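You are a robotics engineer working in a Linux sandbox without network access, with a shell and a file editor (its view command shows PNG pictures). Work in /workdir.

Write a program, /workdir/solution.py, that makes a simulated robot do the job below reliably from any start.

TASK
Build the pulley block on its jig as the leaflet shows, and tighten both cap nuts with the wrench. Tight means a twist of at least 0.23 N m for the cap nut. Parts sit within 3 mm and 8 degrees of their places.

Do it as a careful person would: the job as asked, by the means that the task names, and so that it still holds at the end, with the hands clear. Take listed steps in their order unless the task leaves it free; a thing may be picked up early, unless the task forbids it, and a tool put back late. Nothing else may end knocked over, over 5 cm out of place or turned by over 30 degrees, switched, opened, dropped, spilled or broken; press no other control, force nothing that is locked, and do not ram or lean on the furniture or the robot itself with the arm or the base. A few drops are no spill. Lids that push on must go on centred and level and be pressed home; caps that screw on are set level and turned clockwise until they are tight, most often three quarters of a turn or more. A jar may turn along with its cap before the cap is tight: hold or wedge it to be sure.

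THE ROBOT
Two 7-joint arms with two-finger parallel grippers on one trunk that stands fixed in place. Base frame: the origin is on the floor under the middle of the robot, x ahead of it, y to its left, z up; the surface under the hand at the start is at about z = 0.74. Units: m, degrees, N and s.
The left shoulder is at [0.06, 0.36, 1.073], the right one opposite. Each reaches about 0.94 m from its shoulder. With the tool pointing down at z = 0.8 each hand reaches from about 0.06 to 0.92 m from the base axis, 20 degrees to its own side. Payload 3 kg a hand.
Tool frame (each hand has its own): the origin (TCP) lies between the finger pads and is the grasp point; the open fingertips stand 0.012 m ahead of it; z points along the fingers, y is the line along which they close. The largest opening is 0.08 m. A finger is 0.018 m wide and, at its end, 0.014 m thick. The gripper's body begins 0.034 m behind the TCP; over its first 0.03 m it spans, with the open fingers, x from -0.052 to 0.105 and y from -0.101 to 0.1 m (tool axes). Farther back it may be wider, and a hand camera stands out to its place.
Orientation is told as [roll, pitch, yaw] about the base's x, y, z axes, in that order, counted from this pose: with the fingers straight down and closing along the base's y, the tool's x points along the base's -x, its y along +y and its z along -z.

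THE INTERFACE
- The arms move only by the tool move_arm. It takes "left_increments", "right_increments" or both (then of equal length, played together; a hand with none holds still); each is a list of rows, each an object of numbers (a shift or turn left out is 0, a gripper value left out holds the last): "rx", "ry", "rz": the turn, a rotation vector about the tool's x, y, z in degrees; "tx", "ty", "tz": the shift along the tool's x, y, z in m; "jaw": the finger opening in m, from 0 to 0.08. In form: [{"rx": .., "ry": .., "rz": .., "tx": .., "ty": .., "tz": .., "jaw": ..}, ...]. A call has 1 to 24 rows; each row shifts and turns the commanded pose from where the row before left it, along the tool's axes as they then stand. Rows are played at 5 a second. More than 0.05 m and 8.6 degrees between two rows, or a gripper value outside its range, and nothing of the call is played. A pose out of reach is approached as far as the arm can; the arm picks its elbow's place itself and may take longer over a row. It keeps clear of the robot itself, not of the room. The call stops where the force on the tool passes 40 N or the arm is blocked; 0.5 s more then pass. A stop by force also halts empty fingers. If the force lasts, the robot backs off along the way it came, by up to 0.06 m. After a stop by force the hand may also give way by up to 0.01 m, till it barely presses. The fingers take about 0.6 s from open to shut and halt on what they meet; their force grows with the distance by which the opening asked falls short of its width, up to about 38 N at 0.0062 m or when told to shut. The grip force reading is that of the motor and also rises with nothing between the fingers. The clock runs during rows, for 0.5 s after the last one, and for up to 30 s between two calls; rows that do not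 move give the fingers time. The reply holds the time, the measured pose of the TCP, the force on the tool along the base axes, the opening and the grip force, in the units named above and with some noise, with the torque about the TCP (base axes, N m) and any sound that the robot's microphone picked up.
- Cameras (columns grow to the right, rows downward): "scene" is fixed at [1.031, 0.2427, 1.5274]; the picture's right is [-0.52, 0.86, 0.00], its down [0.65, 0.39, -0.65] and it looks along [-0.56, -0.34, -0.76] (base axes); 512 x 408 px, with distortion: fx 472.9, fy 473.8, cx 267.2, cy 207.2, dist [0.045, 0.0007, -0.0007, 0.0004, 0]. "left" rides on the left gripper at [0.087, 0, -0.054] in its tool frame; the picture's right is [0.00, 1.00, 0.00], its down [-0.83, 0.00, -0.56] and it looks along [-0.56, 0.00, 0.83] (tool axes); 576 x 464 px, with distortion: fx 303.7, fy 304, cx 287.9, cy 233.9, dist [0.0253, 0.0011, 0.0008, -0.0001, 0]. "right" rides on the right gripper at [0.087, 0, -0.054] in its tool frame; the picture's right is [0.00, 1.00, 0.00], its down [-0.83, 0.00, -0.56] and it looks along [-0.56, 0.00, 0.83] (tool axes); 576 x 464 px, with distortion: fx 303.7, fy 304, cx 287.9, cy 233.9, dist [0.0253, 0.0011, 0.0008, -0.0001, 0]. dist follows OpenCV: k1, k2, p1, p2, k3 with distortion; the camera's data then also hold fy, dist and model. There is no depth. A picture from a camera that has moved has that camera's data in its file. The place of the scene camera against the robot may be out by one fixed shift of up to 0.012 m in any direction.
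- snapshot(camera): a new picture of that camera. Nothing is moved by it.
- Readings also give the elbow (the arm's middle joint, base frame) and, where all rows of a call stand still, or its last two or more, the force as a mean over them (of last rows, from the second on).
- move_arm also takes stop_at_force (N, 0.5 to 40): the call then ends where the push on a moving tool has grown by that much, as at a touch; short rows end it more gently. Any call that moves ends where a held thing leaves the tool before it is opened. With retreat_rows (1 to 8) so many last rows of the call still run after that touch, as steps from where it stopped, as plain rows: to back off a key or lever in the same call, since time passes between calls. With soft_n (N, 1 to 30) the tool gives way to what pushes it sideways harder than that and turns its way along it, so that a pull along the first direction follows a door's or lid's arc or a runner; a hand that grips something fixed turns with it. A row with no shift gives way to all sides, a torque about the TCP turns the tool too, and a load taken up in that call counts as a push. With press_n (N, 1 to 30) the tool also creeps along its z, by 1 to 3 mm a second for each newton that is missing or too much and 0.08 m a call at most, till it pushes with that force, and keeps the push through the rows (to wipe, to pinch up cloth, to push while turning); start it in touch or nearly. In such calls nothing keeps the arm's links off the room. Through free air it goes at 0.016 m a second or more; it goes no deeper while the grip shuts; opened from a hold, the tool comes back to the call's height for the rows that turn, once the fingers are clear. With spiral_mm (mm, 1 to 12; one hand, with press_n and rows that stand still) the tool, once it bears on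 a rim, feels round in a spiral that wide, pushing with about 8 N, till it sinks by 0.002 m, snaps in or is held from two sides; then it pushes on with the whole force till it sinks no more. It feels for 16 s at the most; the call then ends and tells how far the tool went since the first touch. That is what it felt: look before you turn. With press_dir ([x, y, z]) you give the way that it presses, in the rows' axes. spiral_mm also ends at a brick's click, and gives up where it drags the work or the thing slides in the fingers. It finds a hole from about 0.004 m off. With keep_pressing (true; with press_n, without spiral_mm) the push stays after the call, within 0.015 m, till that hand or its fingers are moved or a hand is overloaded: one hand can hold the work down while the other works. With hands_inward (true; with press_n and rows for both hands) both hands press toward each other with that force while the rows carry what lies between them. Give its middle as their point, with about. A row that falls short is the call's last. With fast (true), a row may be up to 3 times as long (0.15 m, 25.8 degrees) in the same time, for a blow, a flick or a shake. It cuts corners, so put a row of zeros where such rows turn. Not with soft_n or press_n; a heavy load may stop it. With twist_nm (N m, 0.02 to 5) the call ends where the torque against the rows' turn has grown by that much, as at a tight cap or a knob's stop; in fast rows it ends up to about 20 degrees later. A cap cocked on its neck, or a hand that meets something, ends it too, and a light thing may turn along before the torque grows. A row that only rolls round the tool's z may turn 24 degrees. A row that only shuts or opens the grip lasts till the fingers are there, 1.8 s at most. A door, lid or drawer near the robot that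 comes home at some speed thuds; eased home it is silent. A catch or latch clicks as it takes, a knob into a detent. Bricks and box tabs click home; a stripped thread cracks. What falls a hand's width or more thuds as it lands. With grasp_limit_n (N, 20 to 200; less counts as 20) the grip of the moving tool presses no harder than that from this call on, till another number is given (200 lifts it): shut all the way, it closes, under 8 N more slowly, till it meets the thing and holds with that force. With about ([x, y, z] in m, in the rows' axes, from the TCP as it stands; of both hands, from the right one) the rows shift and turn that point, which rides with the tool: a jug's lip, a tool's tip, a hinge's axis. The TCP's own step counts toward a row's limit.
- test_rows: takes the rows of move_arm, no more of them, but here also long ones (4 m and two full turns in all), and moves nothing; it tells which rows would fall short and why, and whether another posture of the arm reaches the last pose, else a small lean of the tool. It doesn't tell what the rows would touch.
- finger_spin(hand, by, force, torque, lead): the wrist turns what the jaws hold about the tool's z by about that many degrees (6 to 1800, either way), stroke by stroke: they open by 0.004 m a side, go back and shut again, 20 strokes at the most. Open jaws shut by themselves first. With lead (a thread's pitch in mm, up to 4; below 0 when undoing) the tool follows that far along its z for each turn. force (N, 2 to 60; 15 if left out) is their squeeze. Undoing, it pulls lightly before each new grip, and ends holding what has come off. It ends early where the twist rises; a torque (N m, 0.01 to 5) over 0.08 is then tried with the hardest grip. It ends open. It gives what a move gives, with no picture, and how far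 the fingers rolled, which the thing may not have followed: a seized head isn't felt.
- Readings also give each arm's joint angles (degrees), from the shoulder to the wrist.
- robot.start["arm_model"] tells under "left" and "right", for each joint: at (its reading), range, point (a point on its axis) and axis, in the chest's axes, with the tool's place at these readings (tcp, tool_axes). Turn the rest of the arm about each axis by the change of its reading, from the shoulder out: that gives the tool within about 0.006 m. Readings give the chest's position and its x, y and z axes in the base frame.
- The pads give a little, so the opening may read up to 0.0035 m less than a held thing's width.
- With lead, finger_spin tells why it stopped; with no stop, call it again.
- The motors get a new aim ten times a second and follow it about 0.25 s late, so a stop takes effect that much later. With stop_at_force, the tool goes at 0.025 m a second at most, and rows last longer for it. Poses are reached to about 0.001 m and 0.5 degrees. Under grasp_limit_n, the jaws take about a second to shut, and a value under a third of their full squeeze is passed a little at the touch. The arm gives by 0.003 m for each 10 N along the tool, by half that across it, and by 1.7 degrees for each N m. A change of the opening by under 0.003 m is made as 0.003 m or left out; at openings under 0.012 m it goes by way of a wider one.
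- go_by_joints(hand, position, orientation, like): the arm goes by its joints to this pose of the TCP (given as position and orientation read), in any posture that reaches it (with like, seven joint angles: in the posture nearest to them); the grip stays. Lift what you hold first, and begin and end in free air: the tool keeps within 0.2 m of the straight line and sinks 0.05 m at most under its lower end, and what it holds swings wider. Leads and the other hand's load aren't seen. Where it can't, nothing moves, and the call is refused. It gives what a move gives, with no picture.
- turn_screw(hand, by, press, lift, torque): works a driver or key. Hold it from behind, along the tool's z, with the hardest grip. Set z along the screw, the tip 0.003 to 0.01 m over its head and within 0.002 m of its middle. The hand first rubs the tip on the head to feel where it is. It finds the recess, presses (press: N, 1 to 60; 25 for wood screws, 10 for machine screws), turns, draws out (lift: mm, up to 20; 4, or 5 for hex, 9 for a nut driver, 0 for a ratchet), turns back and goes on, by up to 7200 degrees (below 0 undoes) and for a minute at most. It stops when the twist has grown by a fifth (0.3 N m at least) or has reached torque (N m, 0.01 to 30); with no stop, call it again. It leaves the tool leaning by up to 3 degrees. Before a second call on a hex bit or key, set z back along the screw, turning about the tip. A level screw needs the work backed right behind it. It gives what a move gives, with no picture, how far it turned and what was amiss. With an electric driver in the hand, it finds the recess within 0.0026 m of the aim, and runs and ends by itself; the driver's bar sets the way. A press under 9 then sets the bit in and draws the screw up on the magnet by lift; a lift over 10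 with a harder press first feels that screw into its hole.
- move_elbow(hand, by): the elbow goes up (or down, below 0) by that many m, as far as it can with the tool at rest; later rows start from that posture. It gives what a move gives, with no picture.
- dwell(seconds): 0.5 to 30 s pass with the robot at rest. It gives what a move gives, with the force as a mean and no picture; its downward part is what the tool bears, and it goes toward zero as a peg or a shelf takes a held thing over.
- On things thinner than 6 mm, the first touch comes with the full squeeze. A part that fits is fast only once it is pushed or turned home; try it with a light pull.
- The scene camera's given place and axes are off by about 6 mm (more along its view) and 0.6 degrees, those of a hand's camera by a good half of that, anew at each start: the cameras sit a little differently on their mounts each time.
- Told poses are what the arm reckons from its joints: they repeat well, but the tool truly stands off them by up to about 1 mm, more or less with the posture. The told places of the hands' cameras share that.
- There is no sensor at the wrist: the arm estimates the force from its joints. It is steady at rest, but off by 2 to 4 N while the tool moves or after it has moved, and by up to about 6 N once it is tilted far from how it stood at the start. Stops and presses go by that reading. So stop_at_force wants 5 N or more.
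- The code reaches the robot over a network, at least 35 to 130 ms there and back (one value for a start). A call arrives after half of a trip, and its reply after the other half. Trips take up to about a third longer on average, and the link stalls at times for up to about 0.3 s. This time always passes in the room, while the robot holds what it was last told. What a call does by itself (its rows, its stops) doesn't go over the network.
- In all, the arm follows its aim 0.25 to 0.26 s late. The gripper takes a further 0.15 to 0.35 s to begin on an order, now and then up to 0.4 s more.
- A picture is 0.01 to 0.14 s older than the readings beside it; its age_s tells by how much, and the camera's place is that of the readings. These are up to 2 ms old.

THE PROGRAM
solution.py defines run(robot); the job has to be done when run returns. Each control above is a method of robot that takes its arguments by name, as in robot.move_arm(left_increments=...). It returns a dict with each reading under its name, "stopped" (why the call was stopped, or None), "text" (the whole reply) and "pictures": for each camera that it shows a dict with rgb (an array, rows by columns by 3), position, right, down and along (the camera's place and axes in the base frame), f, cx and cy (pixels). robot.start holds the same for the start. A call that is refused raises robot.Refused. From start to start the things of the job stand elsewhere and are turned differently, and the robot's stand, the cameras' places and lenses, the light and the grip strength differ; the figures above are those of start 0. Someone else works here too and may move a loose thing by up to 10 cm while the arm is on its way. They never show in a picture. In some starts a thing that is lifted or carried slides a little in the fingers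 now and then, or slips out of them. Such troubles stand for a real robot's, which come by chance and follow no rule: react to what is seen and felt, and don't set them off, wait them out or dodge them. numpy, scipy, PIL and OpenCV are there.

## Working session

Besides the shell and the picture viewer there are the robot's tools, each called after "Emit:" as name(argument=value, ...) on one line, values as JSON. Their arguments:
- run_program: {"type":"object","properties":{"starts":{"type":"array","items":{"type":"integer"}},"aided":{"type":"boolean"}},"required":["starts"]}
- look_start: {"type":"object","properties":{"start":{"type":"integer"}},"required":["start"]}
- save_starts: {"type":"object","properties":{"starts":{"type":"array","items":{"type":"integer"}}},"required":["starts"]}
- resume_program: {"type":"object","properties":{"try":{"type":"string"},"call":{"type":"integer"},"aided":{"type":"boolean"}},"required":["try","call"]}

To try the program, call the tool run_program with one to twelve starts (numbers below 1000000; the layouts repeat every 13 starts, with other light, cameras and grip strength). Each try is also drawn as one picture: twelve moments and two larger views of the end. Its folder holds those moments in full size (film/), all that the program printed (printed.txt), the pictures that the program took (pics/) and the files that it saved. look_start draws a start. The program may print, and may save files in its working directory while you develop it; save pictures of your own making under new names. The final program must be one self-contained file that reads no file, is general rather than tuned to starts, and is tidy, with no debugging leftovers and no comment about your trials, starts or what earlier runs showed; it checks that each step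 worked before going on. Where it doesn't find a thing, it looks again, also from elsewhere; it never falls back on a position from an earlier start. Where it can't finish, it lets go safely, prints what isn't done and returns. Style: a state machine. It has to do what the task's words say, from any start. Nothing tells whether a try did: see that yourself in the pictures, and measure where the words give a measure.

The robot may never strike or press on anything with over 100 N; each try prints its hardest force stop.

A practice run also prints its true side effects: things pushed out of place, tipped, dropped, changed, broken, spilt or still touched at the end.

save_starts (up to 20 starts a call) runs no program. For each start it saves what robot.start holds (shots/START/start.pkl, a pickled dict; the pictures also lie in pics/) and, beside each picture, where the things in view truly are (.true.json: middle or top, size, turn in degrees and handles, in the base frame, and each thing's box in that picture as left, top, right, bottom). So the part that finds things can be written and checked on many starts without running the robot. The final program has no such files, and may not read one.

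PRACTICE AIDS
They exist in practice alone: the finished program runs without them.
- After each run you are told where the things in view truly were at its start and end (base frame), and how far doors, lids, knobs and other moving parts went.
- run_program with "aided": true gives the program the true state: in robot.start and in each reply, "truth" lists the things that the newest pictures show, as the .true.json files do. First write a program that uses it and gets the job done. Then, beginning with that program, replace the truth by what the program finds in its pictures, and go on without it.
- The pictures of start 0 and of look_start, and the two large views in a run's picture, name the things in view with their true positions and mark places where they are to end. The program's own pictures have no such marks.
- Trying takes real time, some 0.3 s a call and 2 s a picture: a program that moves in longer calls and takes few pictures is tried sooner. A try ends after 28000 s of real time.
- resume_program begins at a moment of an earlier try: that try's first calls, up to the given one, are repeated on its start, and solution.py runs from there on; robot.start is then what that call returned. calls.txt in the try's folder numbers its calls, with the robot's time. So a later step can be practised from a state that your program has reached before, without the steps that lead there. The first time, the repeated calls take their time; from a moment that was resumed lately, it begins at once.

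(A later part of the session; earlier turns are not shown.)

```bash
cd /workdir && cat src/c_vision.py
```

```text
# ---------------------------------------------------------------------------
# Pictures, and fitting shapes to their edges
# ---------------------------------------------------------------------------

SIGHT_STEPS = 0.7 * MM * 1.22 ** np.arange(27)


class View:
    """A picture and the pose of its camera."""

    def __init__(self, picture, camera, tool=None, opening=None):
        self.rgb = np.asarray(picture["rgb"], np.float32)
        self.smooth = cv2.GaussianBlur(self.rgb, (0, 0), 0.8)
        self.size = np.array(self.rgb.shape[1::-1])
        self.focal = np.array([picture["f"], picture.get("fy", picture["f"])], float)
        self.centre = np.array([picture["cx"], picture["cy"]], float)
        self.lens = np.array(picture.get("dist", np.zeros(5)), float)
        self.camera, self.tool, self.opening = camera, tool, opening

    def pixels(self, points):
        """Where points that are given in the camera's frame show."""
        flat = np.clip(points[..., :2] / np.maximum(points[..., 2:], 1e-3), -3, 3)
        x, y = flat[..., 0], flat[..., 1]
        k1, k2, p1, p2, k3 = self.lens
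        r2 = x * x + y * y
        gain = 1 + r2 * (k1 + r2 * (k2 + r2 * k3))
        bent = np.stack([x * gain + 2 * p1 * x * y + p2 * (r2 + 2 * x * x),
                         y * gain + 2 * p2 * x * y + p1 * (r2 + 2 * y * y)], -1)
        return bent * self.focal + self.centre

    def project(self, points):
        return self.pixels(apply(inverse(self.camera), points))

    def on_level(self, pixels, height):
        """The points at this height that show at these pixels."""
        flat = (np.asarray(pixels, float) - self.centre) / self.focal
        rays = np.concatenate([flat, np.ones_like(flat[..., :1])], -1)
        for _ in range(4):
            rays[..., :2] += flat - (self.pixels(rays) - self.centre) / self.focal
        rays = rays @ self.camera[:3, :3].T
        eye = self.camera[:3, 3]
        return eye + rays * ((height - eye[2]) / np.minimum(rays[..., 2:], -1e-3))

    def inside(self, pixels, border=3):
        return np.all((pixels > border) & (pixels < self.size - 1 - border), axis=-1)

    def fingers(self):
        return [] if self.tool is None else fingers_at(self.tool, self.opening)

    @cached_property
    def contrast(self):
        """For each pixel, how the colour changes: the terms xx, xy, yy."""
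        dx, dy = (cv2.Sobel(self.smooth, -1, *order) / 8 for order in ((1, 0), (0, 1)))
        return np.dstack([np.sum(a * b, -1) for a, b in ((dx, dx), (dx, dy), (dy, dy))])

    @cached_property
    def grain(self):
        """The change of colour per pixel that noise and wood grain make."""
        return float(np.sqrt(np.median(self.contrast[..., 0] + self.contrast[..., 2]))) + 0.3

    @cached_property
    def colours(self):
        """For each class of colour, how surely each pixel is of it; the wood is the reference."""
        logs = np.log(self.smooth + 10)
        tones = np.dstack([logs[..., 0] - logs[..., 1], logs[..., 2] - logs[..., 1], logs.mean(-1)])
        warmth = tones[..., 0] - tones[..., 1]
        woody = (warmth > 0.3) & (warmth < 0.85) & (tones[..., 0] < 0.35)
        red, blue, light = np.moveaxis(tones - np.median(tones[woody] if woody.any() else tones,
                                                         axis=0), -1, 0)
        wood = ramp(np.hypot(red, blue), 0.24, 0.12)
        plain = cv2.erode(np.float32(wood > 0.1), np.ones((3, 3)))
        near, far = (light - cv2.GaussianBlur(light * plain, (0, 0), blur)
                     / (cv2.GaussianBlur(plain, (0, 0), blur) + 0.01) for blur in (7, 20))
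        grey = ramp(blue - red, 0.13, 0.3) * ramp(blue - red, 1.1, 0.8)
        return {"wood": wood * ramp(far, -0.85, -0.55),
                "light wood": plain * ramp(near, 0.05, 0.2),
                "grey": grey,
                "pale": grey * ramp(far, -0.45, -0.2),
                "dark": ramp(blue - red, 0.05, 0.2) * ramp(far, -0.1, -0.4),
                "yellow": ramp(-blue, 0.1, 0.3) * ramp(red, 0.6, 0.45),
                "red": ramp(red, 0.35, 0.55)}

    def silhouette(self, bodies, grow=2):
        """A mask of where these bodies (shape, pose) show."""
        mask = np.zeros(self.rgb.shape[:2], np.uint8)
        for shape, pose in bodies:
            for corners in shape.corners:
                outline = cv2.convexHull(self.project(apply(pose, corners)).astype(np.int32))
                cv2.fillConvexPoly(mask, outline, 1)
        return cv2.dilate(mask, np.ones((2 * grow + 1,) * 2, np.uint8)) > 0


def ramp(values, zero, one):
    return np.clip((values - zero) / (one - zero), 0, 1).astype(np.float32)


def sample(image, pixels):
    count = pixels.size // 2
    rows = np.resize(pixels.astype(np.float32), (count // 1000 + 1, 1000, 2))
    values = cv2.remap(image, rows, None, cv2.INTER_LINEAR, borderMode=cv2.BORDER_REPLICATE)
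    return values.reshape(-1, *image.shape[2:])[:count].reshape(pixels.shape[:-1] + image.shape[2:])


def hidden(points, eye, bodies, depth=0.3 * MM):
    """Which points have one of the bodies (shape, pose) between them and the eye."""
    sight = points[:, None] + unit(eye - points)[:, None] * SIGHT_STEPS[:, None]
    covered = np.zeros(len(points), bool)
    for shape, pose in bodies:
        covered |= (shape.distance(apply(inverse(pose), sight), 2 * MM) < -depth).any(1)
    return covered


def visible_edges(view, shape, pose, screens=()):
    """Edge points in sight (shape's frame), their pixels and their normals in the picture."""
    eye = view.camera[:3, 3]
    points, ways = shape.edges(apply(inverse(pose), eye))
    placed = apply(pose, points)
    pixels = view.project(placed)
    runs = view.project(apply(pose, points + ways * MM)) - pixels
    keep = view.inside(pixels) & (np.linalg.norm(runs, axis=1) > 0.1)
    keep[keep] = ~hidden(placed[keep], eye, [(shape, pose)])
    keep[keep] = ~hidden(placed[keep], eye, screens, depth=0.0)
    return points[keep], pixels[keep], unit(runs[keep, ::-1] * [1, -1])


def scan(view, shape, poses, screens=()):
    """How well the shape's edges lie on the picture's, at each of some similar poses."""
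    points, _, normals = visible_edges(view, shape, poses[len(poses) // 2], screens)
    if len(points) < 8:
        return np.zeros(len(poses))
    skip = len(points) // 120 + 1
    points, (x, y) = points[::skip], normals[::skip].T.astype(np.float32)
    pixels = view.pixels(apply((inverse(view.camera) @ poses).astype(np.float32),
                               points.astype(np.float32)))
    xx, xy, yy = np.moveaxis(sample(view.contrast, pixels), -1, 0)
    across = np.maximum(xx * x * x + 2 * xy * x * y + yy * y * y, 0)
    excess = np.maximum(np.sqrt(across) - np.sqrt(np.maximum(xx + yy - across, 0)), 0)
    return np.mean(excess / (excess + 2 * view.grain), axis=1)


def nearest_edges(view, pixels, normals, span):
    """For each pixel: how far along its normal the picture has an edge, and how clear that is."""
    steps = np.arange(-span - 1.5, span + 1.6, 0.5)
    lines = pixels[:, None] + normals[:, None] * steps[:, None]
    beside = normals[:, None, ::-1] * [1.2, -1.2]
    colours = sum(sample(view.smooth, lines + k * beside) for k in (-1, 0, 1)) / 3
    change = np.linalg.norm(colours[:, 2:] - colours[:, :-2], axis=-1)
    before, middle, after = change[:, :-2], change[:, 1:-1], change[:, 2:]
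    clear = middle ** 2 / (middle ** 2 + (3 * view.grain) ** 2)
    merit = np.sqrt(middle) * clear * np.exp(-0.5 * (steps[2:-2] / (0.6 * span)) ** 2)
    merit *= (middle >= before) & (middle >= after)
    best = np.arange(len(pixels)), merit.argmax(1)
    bend = np.maximum(2 * middle[best] - before[best] - after[best], 1e-6)
    offsets = steps[2:-2][best[1]] + np.clip(0.25 * (after[best] - before[best]) / bend, -0.5, 0.5)
    return offsets, clear[best] * (merit[best] > 0)


def fit(arrange, spread, spans=(6, 4, 3, 2, 2)):
    """Finds the parameters with which shapes lie on the edges of pictures.

    arrange(parameters) lists (view, camera, shape, pose, screens); spread tells how far each
    parameter may be from zero. Returns the parameters and the share of edges that were found.
    """
    spread = np.asarray(spread, float)
    free = np.flatnonzero(spread)
    values, share = np.zeros(len(spread)), 0.0
    for span in spans:
        found = []
        for view, camera, shape, pose, screens in arrange(values):
            view.camera = camera
            points, pixels, normals = visible_edges(view, shape, pose, screens)
            offsets, clear = (nearest_edges(view, pixels, normals, span) if len(points)
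                              else np.zeros((2, 0)))
            found.append((points, normals, np.sum(pixels * normals, 1) + offsets, clear))
        clear = np.concatenate([entry[3] for entry in found])
        if len(clear) < 8:
            return values, 0.0

        def misses(trial):
            return np.concatenate([
                np.sum(view.pixels(apply(inverse(camera) @ pose, points)) * normals, 1) - aims
                for (view, camera, _, pose, _), (points, normals, aims, _)
                in zip(arrange(trial), found)])

        miss = misses(values)
        slopes = np.stack([(misses(values + 0.01 * row) - miss) / 0.01
                           for row in np.diag(spread)[free]], 1)
        step = np.zeros(len(free))
        for width in (span, span / 2, span / 3, span / 3):
            weights = clear / (1 + ((miss + slopes @ step) / width) ** 2) ** 2
            step = -np.linalg.solve(slopes.T * weights @ slopes + np.eye(len(free)),
                                    slopes.T @ (weights * miss) + values[free] / spread[free])
        values[free] += step * spread[free]
        share = float(np.mean(clear * np.exp(-0.5 * (miss + slopes @ step) ** 2)))
    return values, share


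def locate(views, shape, pose, search, spread, axes=np.eye(3), screens=(), liking=0.0, pivot=None):
    """Finds a shape near a pose: first on a grid that reaches as far as `search`, then finely.

    Both `search` and `spread` are a shift and a turn in these axes, about the pivot or else the
    shape's middle; `liking` favours the given pose. Returns the pose and the share of edges found.
    """
    middle = np.mean(shape.bounds, axis=0)
    frame = pose_of(axes, apply(pose, middle) if pivot is None else pivot)
    rest = inverse(frame) @ pose
    screens = [[*view.fingers(), *screens] for view in views]
    if np.any(search):
        gap = 2 * min(np.linalg.norm(view.camera[:3, 3] - frame[:3, 3]) / view.focal[0]
                      for view in views)
        angle = min(np.degrees(1.3 * gap / np.linalg.norm(shape.hull - middle, axis=1).max()), 6)
        steps = grid_of(search, [gap] * 3 + [angle] * 3)
        poses = frame @ steps_as_poses(steps)
        scores = sum(scan(view, shape, poses @ rest, cover) for view, cover in zip(views, screens))
        scores = scores * (1 - liking * np.linalg.norm(steps / np.add(search, 1e-9), axis=1))
        frame = poses[np.argmax(scores)]
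    step, share = fit(lambda step: [(view, view.camera, shape, nudged(frame, step) @ rest, cover)
                                    for view, cover in zip(views, screens)], spread, (4, 3, 2, 2))
    return nudged(frame, step) @ rest, share
```

```bash
cd /workdir && cat src/d_finding.py
```

```text
# ---------------------------------------------------------------------------
# Finding things on the table
# ---------------------------------------------------------------------------

AREA = np.array([[0.1, -0.7], [1.25, 0.6]])     # the corners of the region that is mapped
MOSAIC_CELL = 2 * MM
SMALL = 25 * MM         # a small part extends less than this from its middle


def round_kernel(across):
    return cv2.getStructuringElement(cv2.MORPH_ELLIPSE, (across, across))


def value_at(grid, points, cell=MOSAIC_CELL):
    """What a map holds under these points."""
    cells = ((points[..., :2] - AREA[0].astype(np.float32)) / cell + 0.5).astype(np.int32)
    return grid[np.clip(cells[..., 1], 0, grid.shape[0] - 1),
                np.clip(cells[..., 0], 0, grid.shape[1] - 1)]


def in_frame(frame, grid):
    """The x and y of a level grid's cells in another frame."""
    x, y = np.moveaxis((grid - frame[:2, 3]) @ frame[:2, :2], -1, 0)
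    return x, y


class Mosaic:
    """Several views laid over each other, as a map of the table."""

    GRID = np.float32(np.dstack(np.meshgrid(*(np.arange(*ends, MOSAIC_CELL) for ends in AREA.T))))

    def __init__(self, views, screens=()):
        self.views, self.screens, self.layouts = views, [], {}
        self.clear = [np.float32(~view.silhouette(view.fingers())) for view in views]
        self.cover(screens)

    def cover(self, bodies):
        """Leaves out what these bodies hide."""
        self.screens += bodies
        for view, clear in zip(self.views, self.clear):
            clear[view.silhouette(bodies)] = 0

    def layout(self, level):
        """For each view, where it shows the cells at this level, and how much it counts."""
        if level not in self.layouts:
            points = np.dstack([self.GRID, np.full_like(self.GRID[..., 0], TABLE + level)])
            self.layouts[level] = []
            for view in self.views:
                seen = apply(inverse(view.camera).astype(np.float32), points)
                pixels = view.pixels(seen).astype(np.float32)
                self.layouts[level].append((pixels, view.inside(pixels) / np.sum(seen ** 2, -1) ** 2))
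        return self.layouts[level]

    def map(self, colour, level, unseen=0.0):
        total, weights = 1e-3 * unseen, 1e-3
        for view, clear, (pixels, weight) in zip(self.views, self.clear, self.layout(level)):
            weight = weight * sample(clear, pixels)
            total, weights = total + weight * sample(view.colours[colour], pixels), weights + weight
        return total / weights

    def bare(self, places, level):
        """For places at a level: whether any view sees past them to the wood."""
        points = np.concatenate([places, np.full_like(places[..., :1], TABLE + level)], -1)
        past = False
        for view, clear in zip(self.views, self.clear):
            pixels = view.project(points)
            wood = cv2.erode(view.colours["wood"] * clear, np.ones((3, 3)))
            past = past | (view.inside(pixels) & (sample(wood, pixels) > 0.7))
        return past

    def matches(self, shape, rest, colour, level, yaws, allowed=1.0, least=0.3, most=6, alone=False):
        """The likeliest poses (and their scores) of a shape of one colour that rests so.

        The shape has to stand out from what is around it; if it is alone, that is wood.
        """
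        inner = self.map(colour, level)
        maps = inner, 1 - self.map("wood", level, unseen=1.0) if alone else inner
        stencils = footprint(shape, rest)
        half = len(stencils[0]) // 2
        best, best_yaw = np.zeros((2, *inner.shape))
        for yaw in yaws:
            turning = cv2.getRotationMatrix2D((half, half), -float(yaw), 1)
            inside, around = (cv2.filter2D(layer, -1, cv2.warpAffine(stencil, turning, stencil.shape))
                              for layer, stencil in zip(maps, stencils))
            score = (inside - around) * allowed
            best_yaw[score > best] = yaw
            best = np.maximum(best, score)
        found = []
        while len(found) < most and best.max() > least:
            cell = np.unravel_index(best.argmax(), best.shape)
            pose = shift(*self.GRID[cell], TABLE) @ turn(z=best_yaw[cell]) @ rest
            found.append((pose, float(best[cell])))
            cv2.circle(best, (int(cell[1]), int(cell[0])), max(int(half * 0.8), 7), 0, -1)
        return found

    def views_of(self, shape, pose, count=3):
        """The nearest views that show most of a shape."""
        points = apply(pose, shape.hull[::len(shape.hull) // 40 + 1])
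        merits = []
        for view, clear in zip(self.views, self.clear):
            pixels = view.project(points)
            shown = np.mean(view.inside(pixels) * sample(clear, pixels))
            merits.append(shown ** 3 / np.linalg.norm(view.camera[:3, 3] - points.mean(0)))
        order = np.argsort(merits)[::-1][:count]
        return [self.views[k] for k in order if merits[k] >= 0.4 * merits[order[0]]]


def footprint(shape, rest):
    """Two stencils: what a resting shape covers, and a band around that."""
    points = apply(rest, shape.hull)
    half = int(np.linalg.norm(points[:, :2], axis=1).max() / MOSAIC_CELL) + 6
    x, y = np.meshgrid(*[np.arange(-half, half + 1) * MOSAIC_CELL] * 2)
    gaps = np.min([shape.distance(apply(inverse(rest), np.dstack([x, y, np.full_like(x, z)])))
                   for z in np.linspace(points[:, 2].min(), points[:, 2].max(), 9)[1:-1]], axis=0)
    return [np.float32(mask / mask.sum()) for mask in (gaps < 0, (gaps > 3 * MM) & (gaps < 9 * MM))]


def level_search(reach, angle):
    return [reach, reach, 0, 0, 0, angle]


def about_middle(shape, pose, yaw):
    """The pose turned about the vertical through the shape's middle."""
    middle = apply(pose, np.mean(shape.bounds, axis=0))
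    return shift(*middle) @ turn(z=yaw) @ shift(*-middle) @ pose


def labels_in_front(view, jig):
    """The jig's pose, or the one half a turn from it: whichever puts the labels where they show."""
    spots = np.array([[x, -38, 8.5] for x in (-54, -44, -28, -18, 18, 28, 44, 54)]) * MM
    return max((jig, jig @ turn(z=180)),
               key=lambda pose: sample(view.smooth, view.project(apply(pose, spots))).mean())


def find_jig(views):
    """The jig's pose, roughly: a yellow plate with a base, labels and studs. Or None."""
    found = []
    for view in views:
        for seed, _ in Mosaic([view]).matches(PLATE, EYE, "yellow", 24 * MM, range(0, 180, 8),
                                              least=0.2, most=3):
            pose, share = locate([view], JIG, seed, level_search(9 * MM, 8), level_search(3 * MM, 3))
            found.append((labels_in_front(view, pose), share))
    pose, share = max(found, key=lambda entry: entry[1], default=(None, 0))
    return pose if share > 0.52 else None


def find_leaflet(mosaic, jig):
    """The pose of the leaflet, a pale sheet whose foot runs behind the jig. Or None."""
    x, y = in_frame(jig, mosaic.GRID)
    behind = (np.hypot(x, y) < 0.27) & (y > 0.03)
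    yaws = heading(jig[:, 0]) + np.arange(-40, 41, 2)
    for seed, _ in mosaic.matches(LEAFLET_FOOT, EYE, "grey", 6 * MM, yaws, behind, 0.15, most=1):
        return locate(mosaic.views, LEAFLET, seed, [0, 8 * MM, 0, 0, 0, 1.5], level_search(4 * MM, 1),
                      seed[:3, :3], mosaic.screens)[0]
    return None


def calibrate(views, jig):
    """Finds how the camera sits on the hand, and the jig, from views of the jig and the fingers.

    Returns the mount, the jig's pose and the share of the edges that were found.
    """
    marks = [finger_marks(view.opening) for view in views]
    shifts = steps_as_poses(grid_of([7 * MM, 7 * MM, 15 * MM, 0, 0, 0], [0.8 * MM] * 2 + [MM] * 4))
    scores = 0
    for view, mark in zip(views, marks):
        view.camera = view.tool @ CAMERA_MOUNT
        scores = scores + scan(view, mark, view.camera @ shifts @ inverse(CAMERA_MOUNT))
    mount = CAMERA_MOUNT @ inverse(shifts[np.argmax(scores)])
    for view in views:
        view.camera = view.tool @ mount
    jig = locate(views[:2], JIG, jig, level_search(40 * MM, 4), level_search(3 * MM, 3))[0]
    jig = labels_in_front(views[0], jig)

    def arrange(values):
        cameras = [view.tool @ nudged(mount, values[:6]) for view in views]
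        return ([(view, camera, JIG, nudged(jig, values[6:12]), view.fingers())
                 for view, camera in zip(views, cameras)]
                + [(view, camera, mark, view.tool @ shift(*values[12:]), ())
                   for view, camera, mark in zip(views, cameras, marks)])

    values, share = fit(arrange, [2 * MM] * 3 + [0.5] * 3 + level_search(2 * MM, 2) + [0.5 * MM] * 3)
    return nudged(mount, values[:6]), nudged(jig, values[6:12]), share


def find_table(mosaic, jig):
    """A mask of the table top: it ends where the wood ends, in front of the jig and to its sides."""
    x, y = in_frame(jig, mosaic.GRID)
    wood = mosaic.map("wood", 0.0, unseen=-1.0)

    def up_to_edge(along, band):
        counted = band & (wood > -0.01) & (along > 0)
        bins = np.rint(along[counted] / (4 * MM)).astype(int)
        shares = np.r_[np.bincount(bins, wood[counted]) / (np.bincount(bins) + 1e-6), np.zeros(45)]
        ahead = np.lib.stride_tricks.sliding_window_view(shares[30:], 14).max(1)
        return along < (28 + np.argmax(ahead < 0.55)) * 4 * MM

    front = up_to_edge(-y, abs(x) < 0.3)
    return front & up_to_edge(x, front & (y < 0.05)) & up_to_edge(-x, front & (y < 0.05))


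def refine(views, kind, pose, screens, reach, angle):
    """Fits a part that rests near this pose. Returns its pose and the share of its edges found."""
    turns = 0 if kind.period == 0 and tilt_of(pose) < 45 else 1
    pose, share = locate(views, kind.shape, pose, level_search(reach, angle * turns),
                         [3 * MM, 3 * MM, *kind.play, 4 * turns],
                         turn(z=heading(pose[:, 0]))[:3, :3], screens)
    return shift(z=max(TABLE - apply(pose, kind.shape.hull)[:, 2].min(), 0)) @ pose, share


def colouring(views, kind, pose, screens):
    """How much of a part's outline its colour fills, and how much wood is around it, at best."""
    shares = [(0.0, 0.0)]
    for view in views:
        free = ~view.silhouette([*screens, *view.fingers()])
        inner, near, far = (view.silhouette([(kind.shape, pose)], grow) for grow in (0, 3, 7))
        if (inner & free).any() and (far & ~near & free).any():
            shares.append((view.colours[kind.colour][inner & free].mean(),
                           view.colours["wood"][far & ~near & free].mean()))
    return np.max(shares, axis=0)


def best_fit(views, kind, pose, screens, reach):
    """Like refine(), for a part of which only the outline is known so far."""
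    yaws = range(0, 360, 30) if kind is nut else (0, 180) if kind is wrench else (0,)
    starts = [shift(z=rise) @ about_middle(kind.shape, pose, yaw)
              for yaw in yaws for rise in (0, *kind.rises)]
    angle = 15 if kind.reach < SMALL else 5
    return max((refine(views, kind, start, screens, reach, angle) for start in starts),
               key=lambda entry: entry[1])


def sightings(mosaic, kind, allowed, count, least):
    """The parts of a kind that the mosaic shows, the clearest first.

    At least this share of the edges has to show, and more where there isn't wood all around.
    """
    found = []
    for rest in kind.centred_rests:
        yaws = np.arange(0, 360 if kind.period == 360 else 180,
                         min(np.degrees(6 * MM / kind.reach), 30)) if kind.shows_yaw(rest) else [0]
        for seed, score in mosaic.matches(kind.shape, rest, kind.colour, kind.level, yaws, allowed, 0.22,
                                          count + (3 if kind.reach < SMALL else 1), alone=True):
            views = mosaic.views_of(kind.shape, seed)
            pose, share = best_fit(views, kind, seed, mosaic.screens, 9 * MM)
            fill, wood = colouring(views, kind, pose, mosaic.screens)
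            part = Part(kind, pose)
            if share > least + max(0.95 - wood, 0) / 2 and fill > 0.3 and value_at(allowed, part.middle):
                found.append((1.5 * share + score / 2 + wood, part))
    return [part for _, part in sorted(found, key=lambda entry: -entry[0])]


def find_parts(mosaic, kinds, allowed):
    """Looks for one part for each of these kinds, and covers in the mosaic those it finds."""
    parts = []
    for kind in filter(kinds.count, KINDS):
        if kind.reach < SMALL:
            bulky = np.uint8(mosaic.map("wood", 8 * MM, unseen=1.0) < 0.5)
            allowed = allowed & (cv2.dilate(cv2.erode(bulky, np.ones((17, 17))), np.ones((21, 21))) == 0)
        chosen = []
        for part in sightings(mosaic, kind, allowed, kinds.count(kind), kind.far_share):
            if all(np.linalg.norm(part.middle - other.middle) > 0.018 for other in parts + chosen):
                chosen.append(part)
        chosen = chosen[:kinds.count(kind)]
        mosaic.cover([part.body for part in chosen])
        parts += chosen
    return parts


def strange_heights(mosaic, allowed, unknown=False):
    """A map of the heights of what the mosaic shows and has not covered.

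    What the views cannot see over, and ground that is unknown, is taken to slope up like a leaflet.
    """
    strange = allowed & (mosaic.map("wood", 0.0, unseen=1.0) < 0.4) & ~mosaic.bare(mosaic.GRID, 0.0)
    strange = cv2.morphologyEx(np.uint8(strange), cv2.MORPH_OPEN, round_kernel(5)) > 0
    heights = np.zeros(strange.shape, np.float32)
    for level in np.arange(6, 61, 6) * MM:
        heights[strange] = level
        strange[strange] = ~mosaic.bare(mosaic.GRID[strange], level)
    inward = cv2.distanceTransform(np.uint8(strange | unknown), cv2.DIST_L2, 5) * MOSAIC_CELL
    return np.maximum(cv2.dilate(heights, round_kernel(3)),
                      np.minimum(LEAFLET_SLOPE * inward, LEAFLET_TOP))


def leaflet_heights(leaflet, margin, mosaic=None):
    """A map of the leaflet's slope. It goes on to both sides, except where the table is bare."""
    x, y = in_frame(leaflet, Mosaic.GRID)
    heights = (y > -margin) * np.minimum(6 * MM + LEAFLET_SLOPE * (y + margin), LEAFLET_TOP)
    if mosaic is not None:
        columns = np.arange(-0.7, 0.7, MOSAIC_CELL)
        strip = np.dstack(np.meshgrid(columns, np.arange(0, 0.05, MOSAIC_CELL)))
        bare = mosaic.bare(strip @ leaflet[:2, :2].T + leaflet[:2, 3], 0.0).mean(0) > 0.8
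        heights *= np.interp(x, columns, ~ndimage.binary_erosion(bare, iterations=2)) > 0
    return heights.astype(np.float32)


def board_heights(jig):
    """A map of the room to leave for the board at the back of the bench, which the leaflet hides."""
    x, y = in_frame(jig, Mosaic.GRID)
    return np.float32((y > 0.31) & (x < 0.08)) * BOARD_TOP


def find_in_hand(view, kind, hold, screens=()):
    """The tool's pose in the frame of the part it holds, and the share of edges found.

    One picture hardly tells how far off a small part is, so it counts as unmoved unless it shows
    in another place.
    """
    shape, expected, axes = kind.shape, view.tool @ inverse(hold), view.tool[:3, :3]
    search, spread = (([0] * 6, [0.1 * MM, 0.3 * MM, 0.3 * MM, 0.5, 0.5, 1]) if kind.reach < SMALL
                      else ([0, MM, 0, 0, 0, 1.5], [1.5 * MM, 0.3 * MM, MM, 1.5, 1.5, 1]))
    pose, share = locate([view], shape, expected, search, spread, axes, screens, liking=0.05)
    slipped, better = locate([view], shape, expected, [12 * MM, 0, 12 * MM, 0, 18, 0],
                             [2 * MM, 0.3 * MM, 2 * MM, 3, 3, 3], axes, screens, liking=0.05)
    moved = view.project(apply(slipped, shape.hull)) - view.project(apply(pose, shape.hull))
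    if better > share + 0.06 and np.linalg.norm(moved, axis=1).mean() > 2.5:
        pose, share = slipped, better
    return inverse(pose) @ view.tool, share


def find_pivoted(view, kind, hold, screens):
    """Like find_in_hand(), for the wrench on a nut: there it can only pivot between the pads."""
    expected = view.tool @ inverse(hold)
    pads = apply(expected, [apply(hold, BITE * UP)[0], 0, 0])
    pose, share = locate([view], kind.shape, expected, [0, 0, 0, 0, 10, 2],
                         [0.5 * MM, 0.3 * MM, 0.1 * MM, 1, 2, 1], view.tool[:3, :3], screens, 0.05, pads)
    return inverse(pose) @ view.tool, share


def find_on_stud(views, kind, seat, screens):
    """A part that sits on its stud at or above its seat: its pose, and the share of edges found."""
    half = max(TABLE + STUD_TOP - seat[2, 3], 0) / 2
    turns = {0: 0, 60: 30, 180: 0, 360: 12}[kind.period]
    return locate(views, kind.shape, shift(z=half) @ seat, [0, 0, half + 2 * MM, 0, 0, turns],
                  [0.7 * MM, 0.7 * MM, 2 * MM, 1.5, 1.5, 3 * bool(kind.period)], screens=screens)


def find_through_ring(view, pose, wrench_pose):
    """The pose of a nut that sits on its stud at any yaw, from a look through the wrench's ring."""
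    return locate([view], NUT, pose, [MM, MM, 0, 0, 0, 30], [MM, MM, 0.2 * MM, 0, 0, 3],
                  screens=[(WRENCH, wrench_pose)], liking=0.1)[0]


# ---------------------------------------------------------------------------
# Finding a part that has fallen, and may lie anyhow
# ---------------------------------------------------------------------------

# The rounds of the search: blur (pixels), poses that are kept, variants of each, their scatter (mm)
ROUNDS = ((5, 3000, 8, 6), (5, 1500, 12, 5), (4, 700, 20, 4), (3, 300, 30, 3), (3, 150, 50, 3),
          (2, 80, 60, 2), (2, 40, 100, 1.5), (1, 20, 100, 1), (1, 1, 1, 0))


def new_edges(view, known):
    """For each pixel the doubled direction of its edge, except where a known body has an edge."""
    xx, xy, yy = np.moveaxis(view.contrast, -1, 0)
    field = np.dstack([yy - xx, -2 * xy])
    field /= np.linalg.norm(field, axis=-1, keepdims=True) + (4 * view.grain) ** 2
    field[view.silhouette(view.fingers())] = 0
    for body in known:
        _, pixels, normals = visible_edges(view, *body, [other for other in known if other is not body])
        along = normals[:, ::-1] * [3, -3]
        strokes = np.rint(np.stack([pixels - along, pixels + along], 1)).astype(np.int32)
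        cv2.polylines(field, strokes, False, (0, 0), 3)
    return field


class Likeness:
    """Tells for many poses at once how much the views look as if a part lay there."""

    SIDES = unit(CHANCE.normal(size=(300, 3)))

    def __init__(self, views, kind, known, relief):
        self.views, self.kind, self.relief = views, kind, relief
        self.fields = [new_edges(view, known) for view in views]
        self.outlines = np.float32([self.outline(kind.centre + 0.2 * side) for side in self.SIDES])
        inner = CHANCE.uniform(*kind.shape.bounds, (2000, 3))
        self.inner = np.float32(inner[kind.shape.distance(inner) < 0][:24])

    def outline(self, eye, count=48):
        """Edge points that show from there, and for each a second one along its edge."""
        points, ways = self.kind.shape.edges(eye)
        shown = np.flatnonzero(~hidden(points, eye, [(self.kind.shape, EYE)]))
        shown = shown[np.arange(count) * len(shown) // count]
        return points[shown], points[shown] + ways[shown] * MM

    def rate(self, poses, blur):
        edges = colour = 0
        for view, field in zip(self.views, self.fields):
            seen = np.float32(inverse(view.camera) @ poses)
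            inner = apply(seen, self.inner)
            sides = np.argmin(np.einsum("nji,nj->ni", seen[:, :3, :3], inner.mean(1)) @ self.SIDES.T, 1)
            first, second = (view.pixels(apply(seen, self.outlines[sides, k])) for k in (0, 1))
            x, y = np.moveaxis(unit(second - first), -1, 0)
            a, b = np.moveaxis(sample(cv2.GaussianBlur(field, (0, 0), blur), first), -1, 0)
            edges += np.mean((a * (x * x - y * y) + 2 * b * x * y) * view.inside(first), 1)
            pixels = view.pixels(inner)
            colour += np.mean(sample(view.colours[self.kind.colour], pixels) * view.inside(pixels), 1)
        depths = self.relief.under(apply(np.float32(poses), self.inner))
        lies_on_top = np.mean(ramp(depths, 4 * MM, MM), 1) * ramp(depths.max(1), -14 * MM, -6 * MM)
        return edges * colour * lies_on_top / len(self.views) ** 2


def find_fallen(views, kind, place, scatter, known, relief):
    """A part that lies anyhow on top of the relief, about so far from a place. Or None."""
    count = 60000
    moves, yaws = np.zeros((2, count, 6))
    moves[:, :2] = CHANCE.normal(place[:2], scatter, (count, 2))
    moves[:, 3:5] = CHANCE.normal(0, CHANCE.choice([0, 10, 30], (count, 1)), (count, 2))
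    yaws[:, 5] = CHANCE.uniform(0, 360, count)
    poses = steps_as_poses(moves) @ steps_as_poses(yaws) @ CHANCE.choice(kind.centred_rests, count)
    poses[:, 2, 3] += relief.lift(poses, CHANCE.choice(kind.shape.hull, 60))
    likeness, middle = Likeness(views, kind, known, relief), shift(*kind.centre)
    for blur, kept, variants, stray in ROUNDS:
        scores = np.concatenate([likeness.rate(some, blur)
                                 for some in np.array_split(poses, len(poses) // 5000 + 1)])
        best = np.arange(0, len(poses), len(poses) // count) + scores.reshape(count, -1).argmax(1)
        poses, count = poses[best[np.argsort(-scores[best])[:kept]]].repeat(variants, 0), kept
        sizes = np.outer(np.arange(len(poses)) % variants / variants * stray * MM,
                         np.repeat([1, np.degrees(1 / kind.reach)], 3))
        poses = poses @ middle @ steps_as_poses(CHANCE.normal(0, sizes)) @ inverse(middle)
    pose, share = locate(views, kind.shape, poses[0], [0] * 6, [2 * MM] * 3 + [5] * 3, screens=known)
    return Part(kind, pose, fallen=True) if share > 0.44 and scores.max() > 0.18 else None
```

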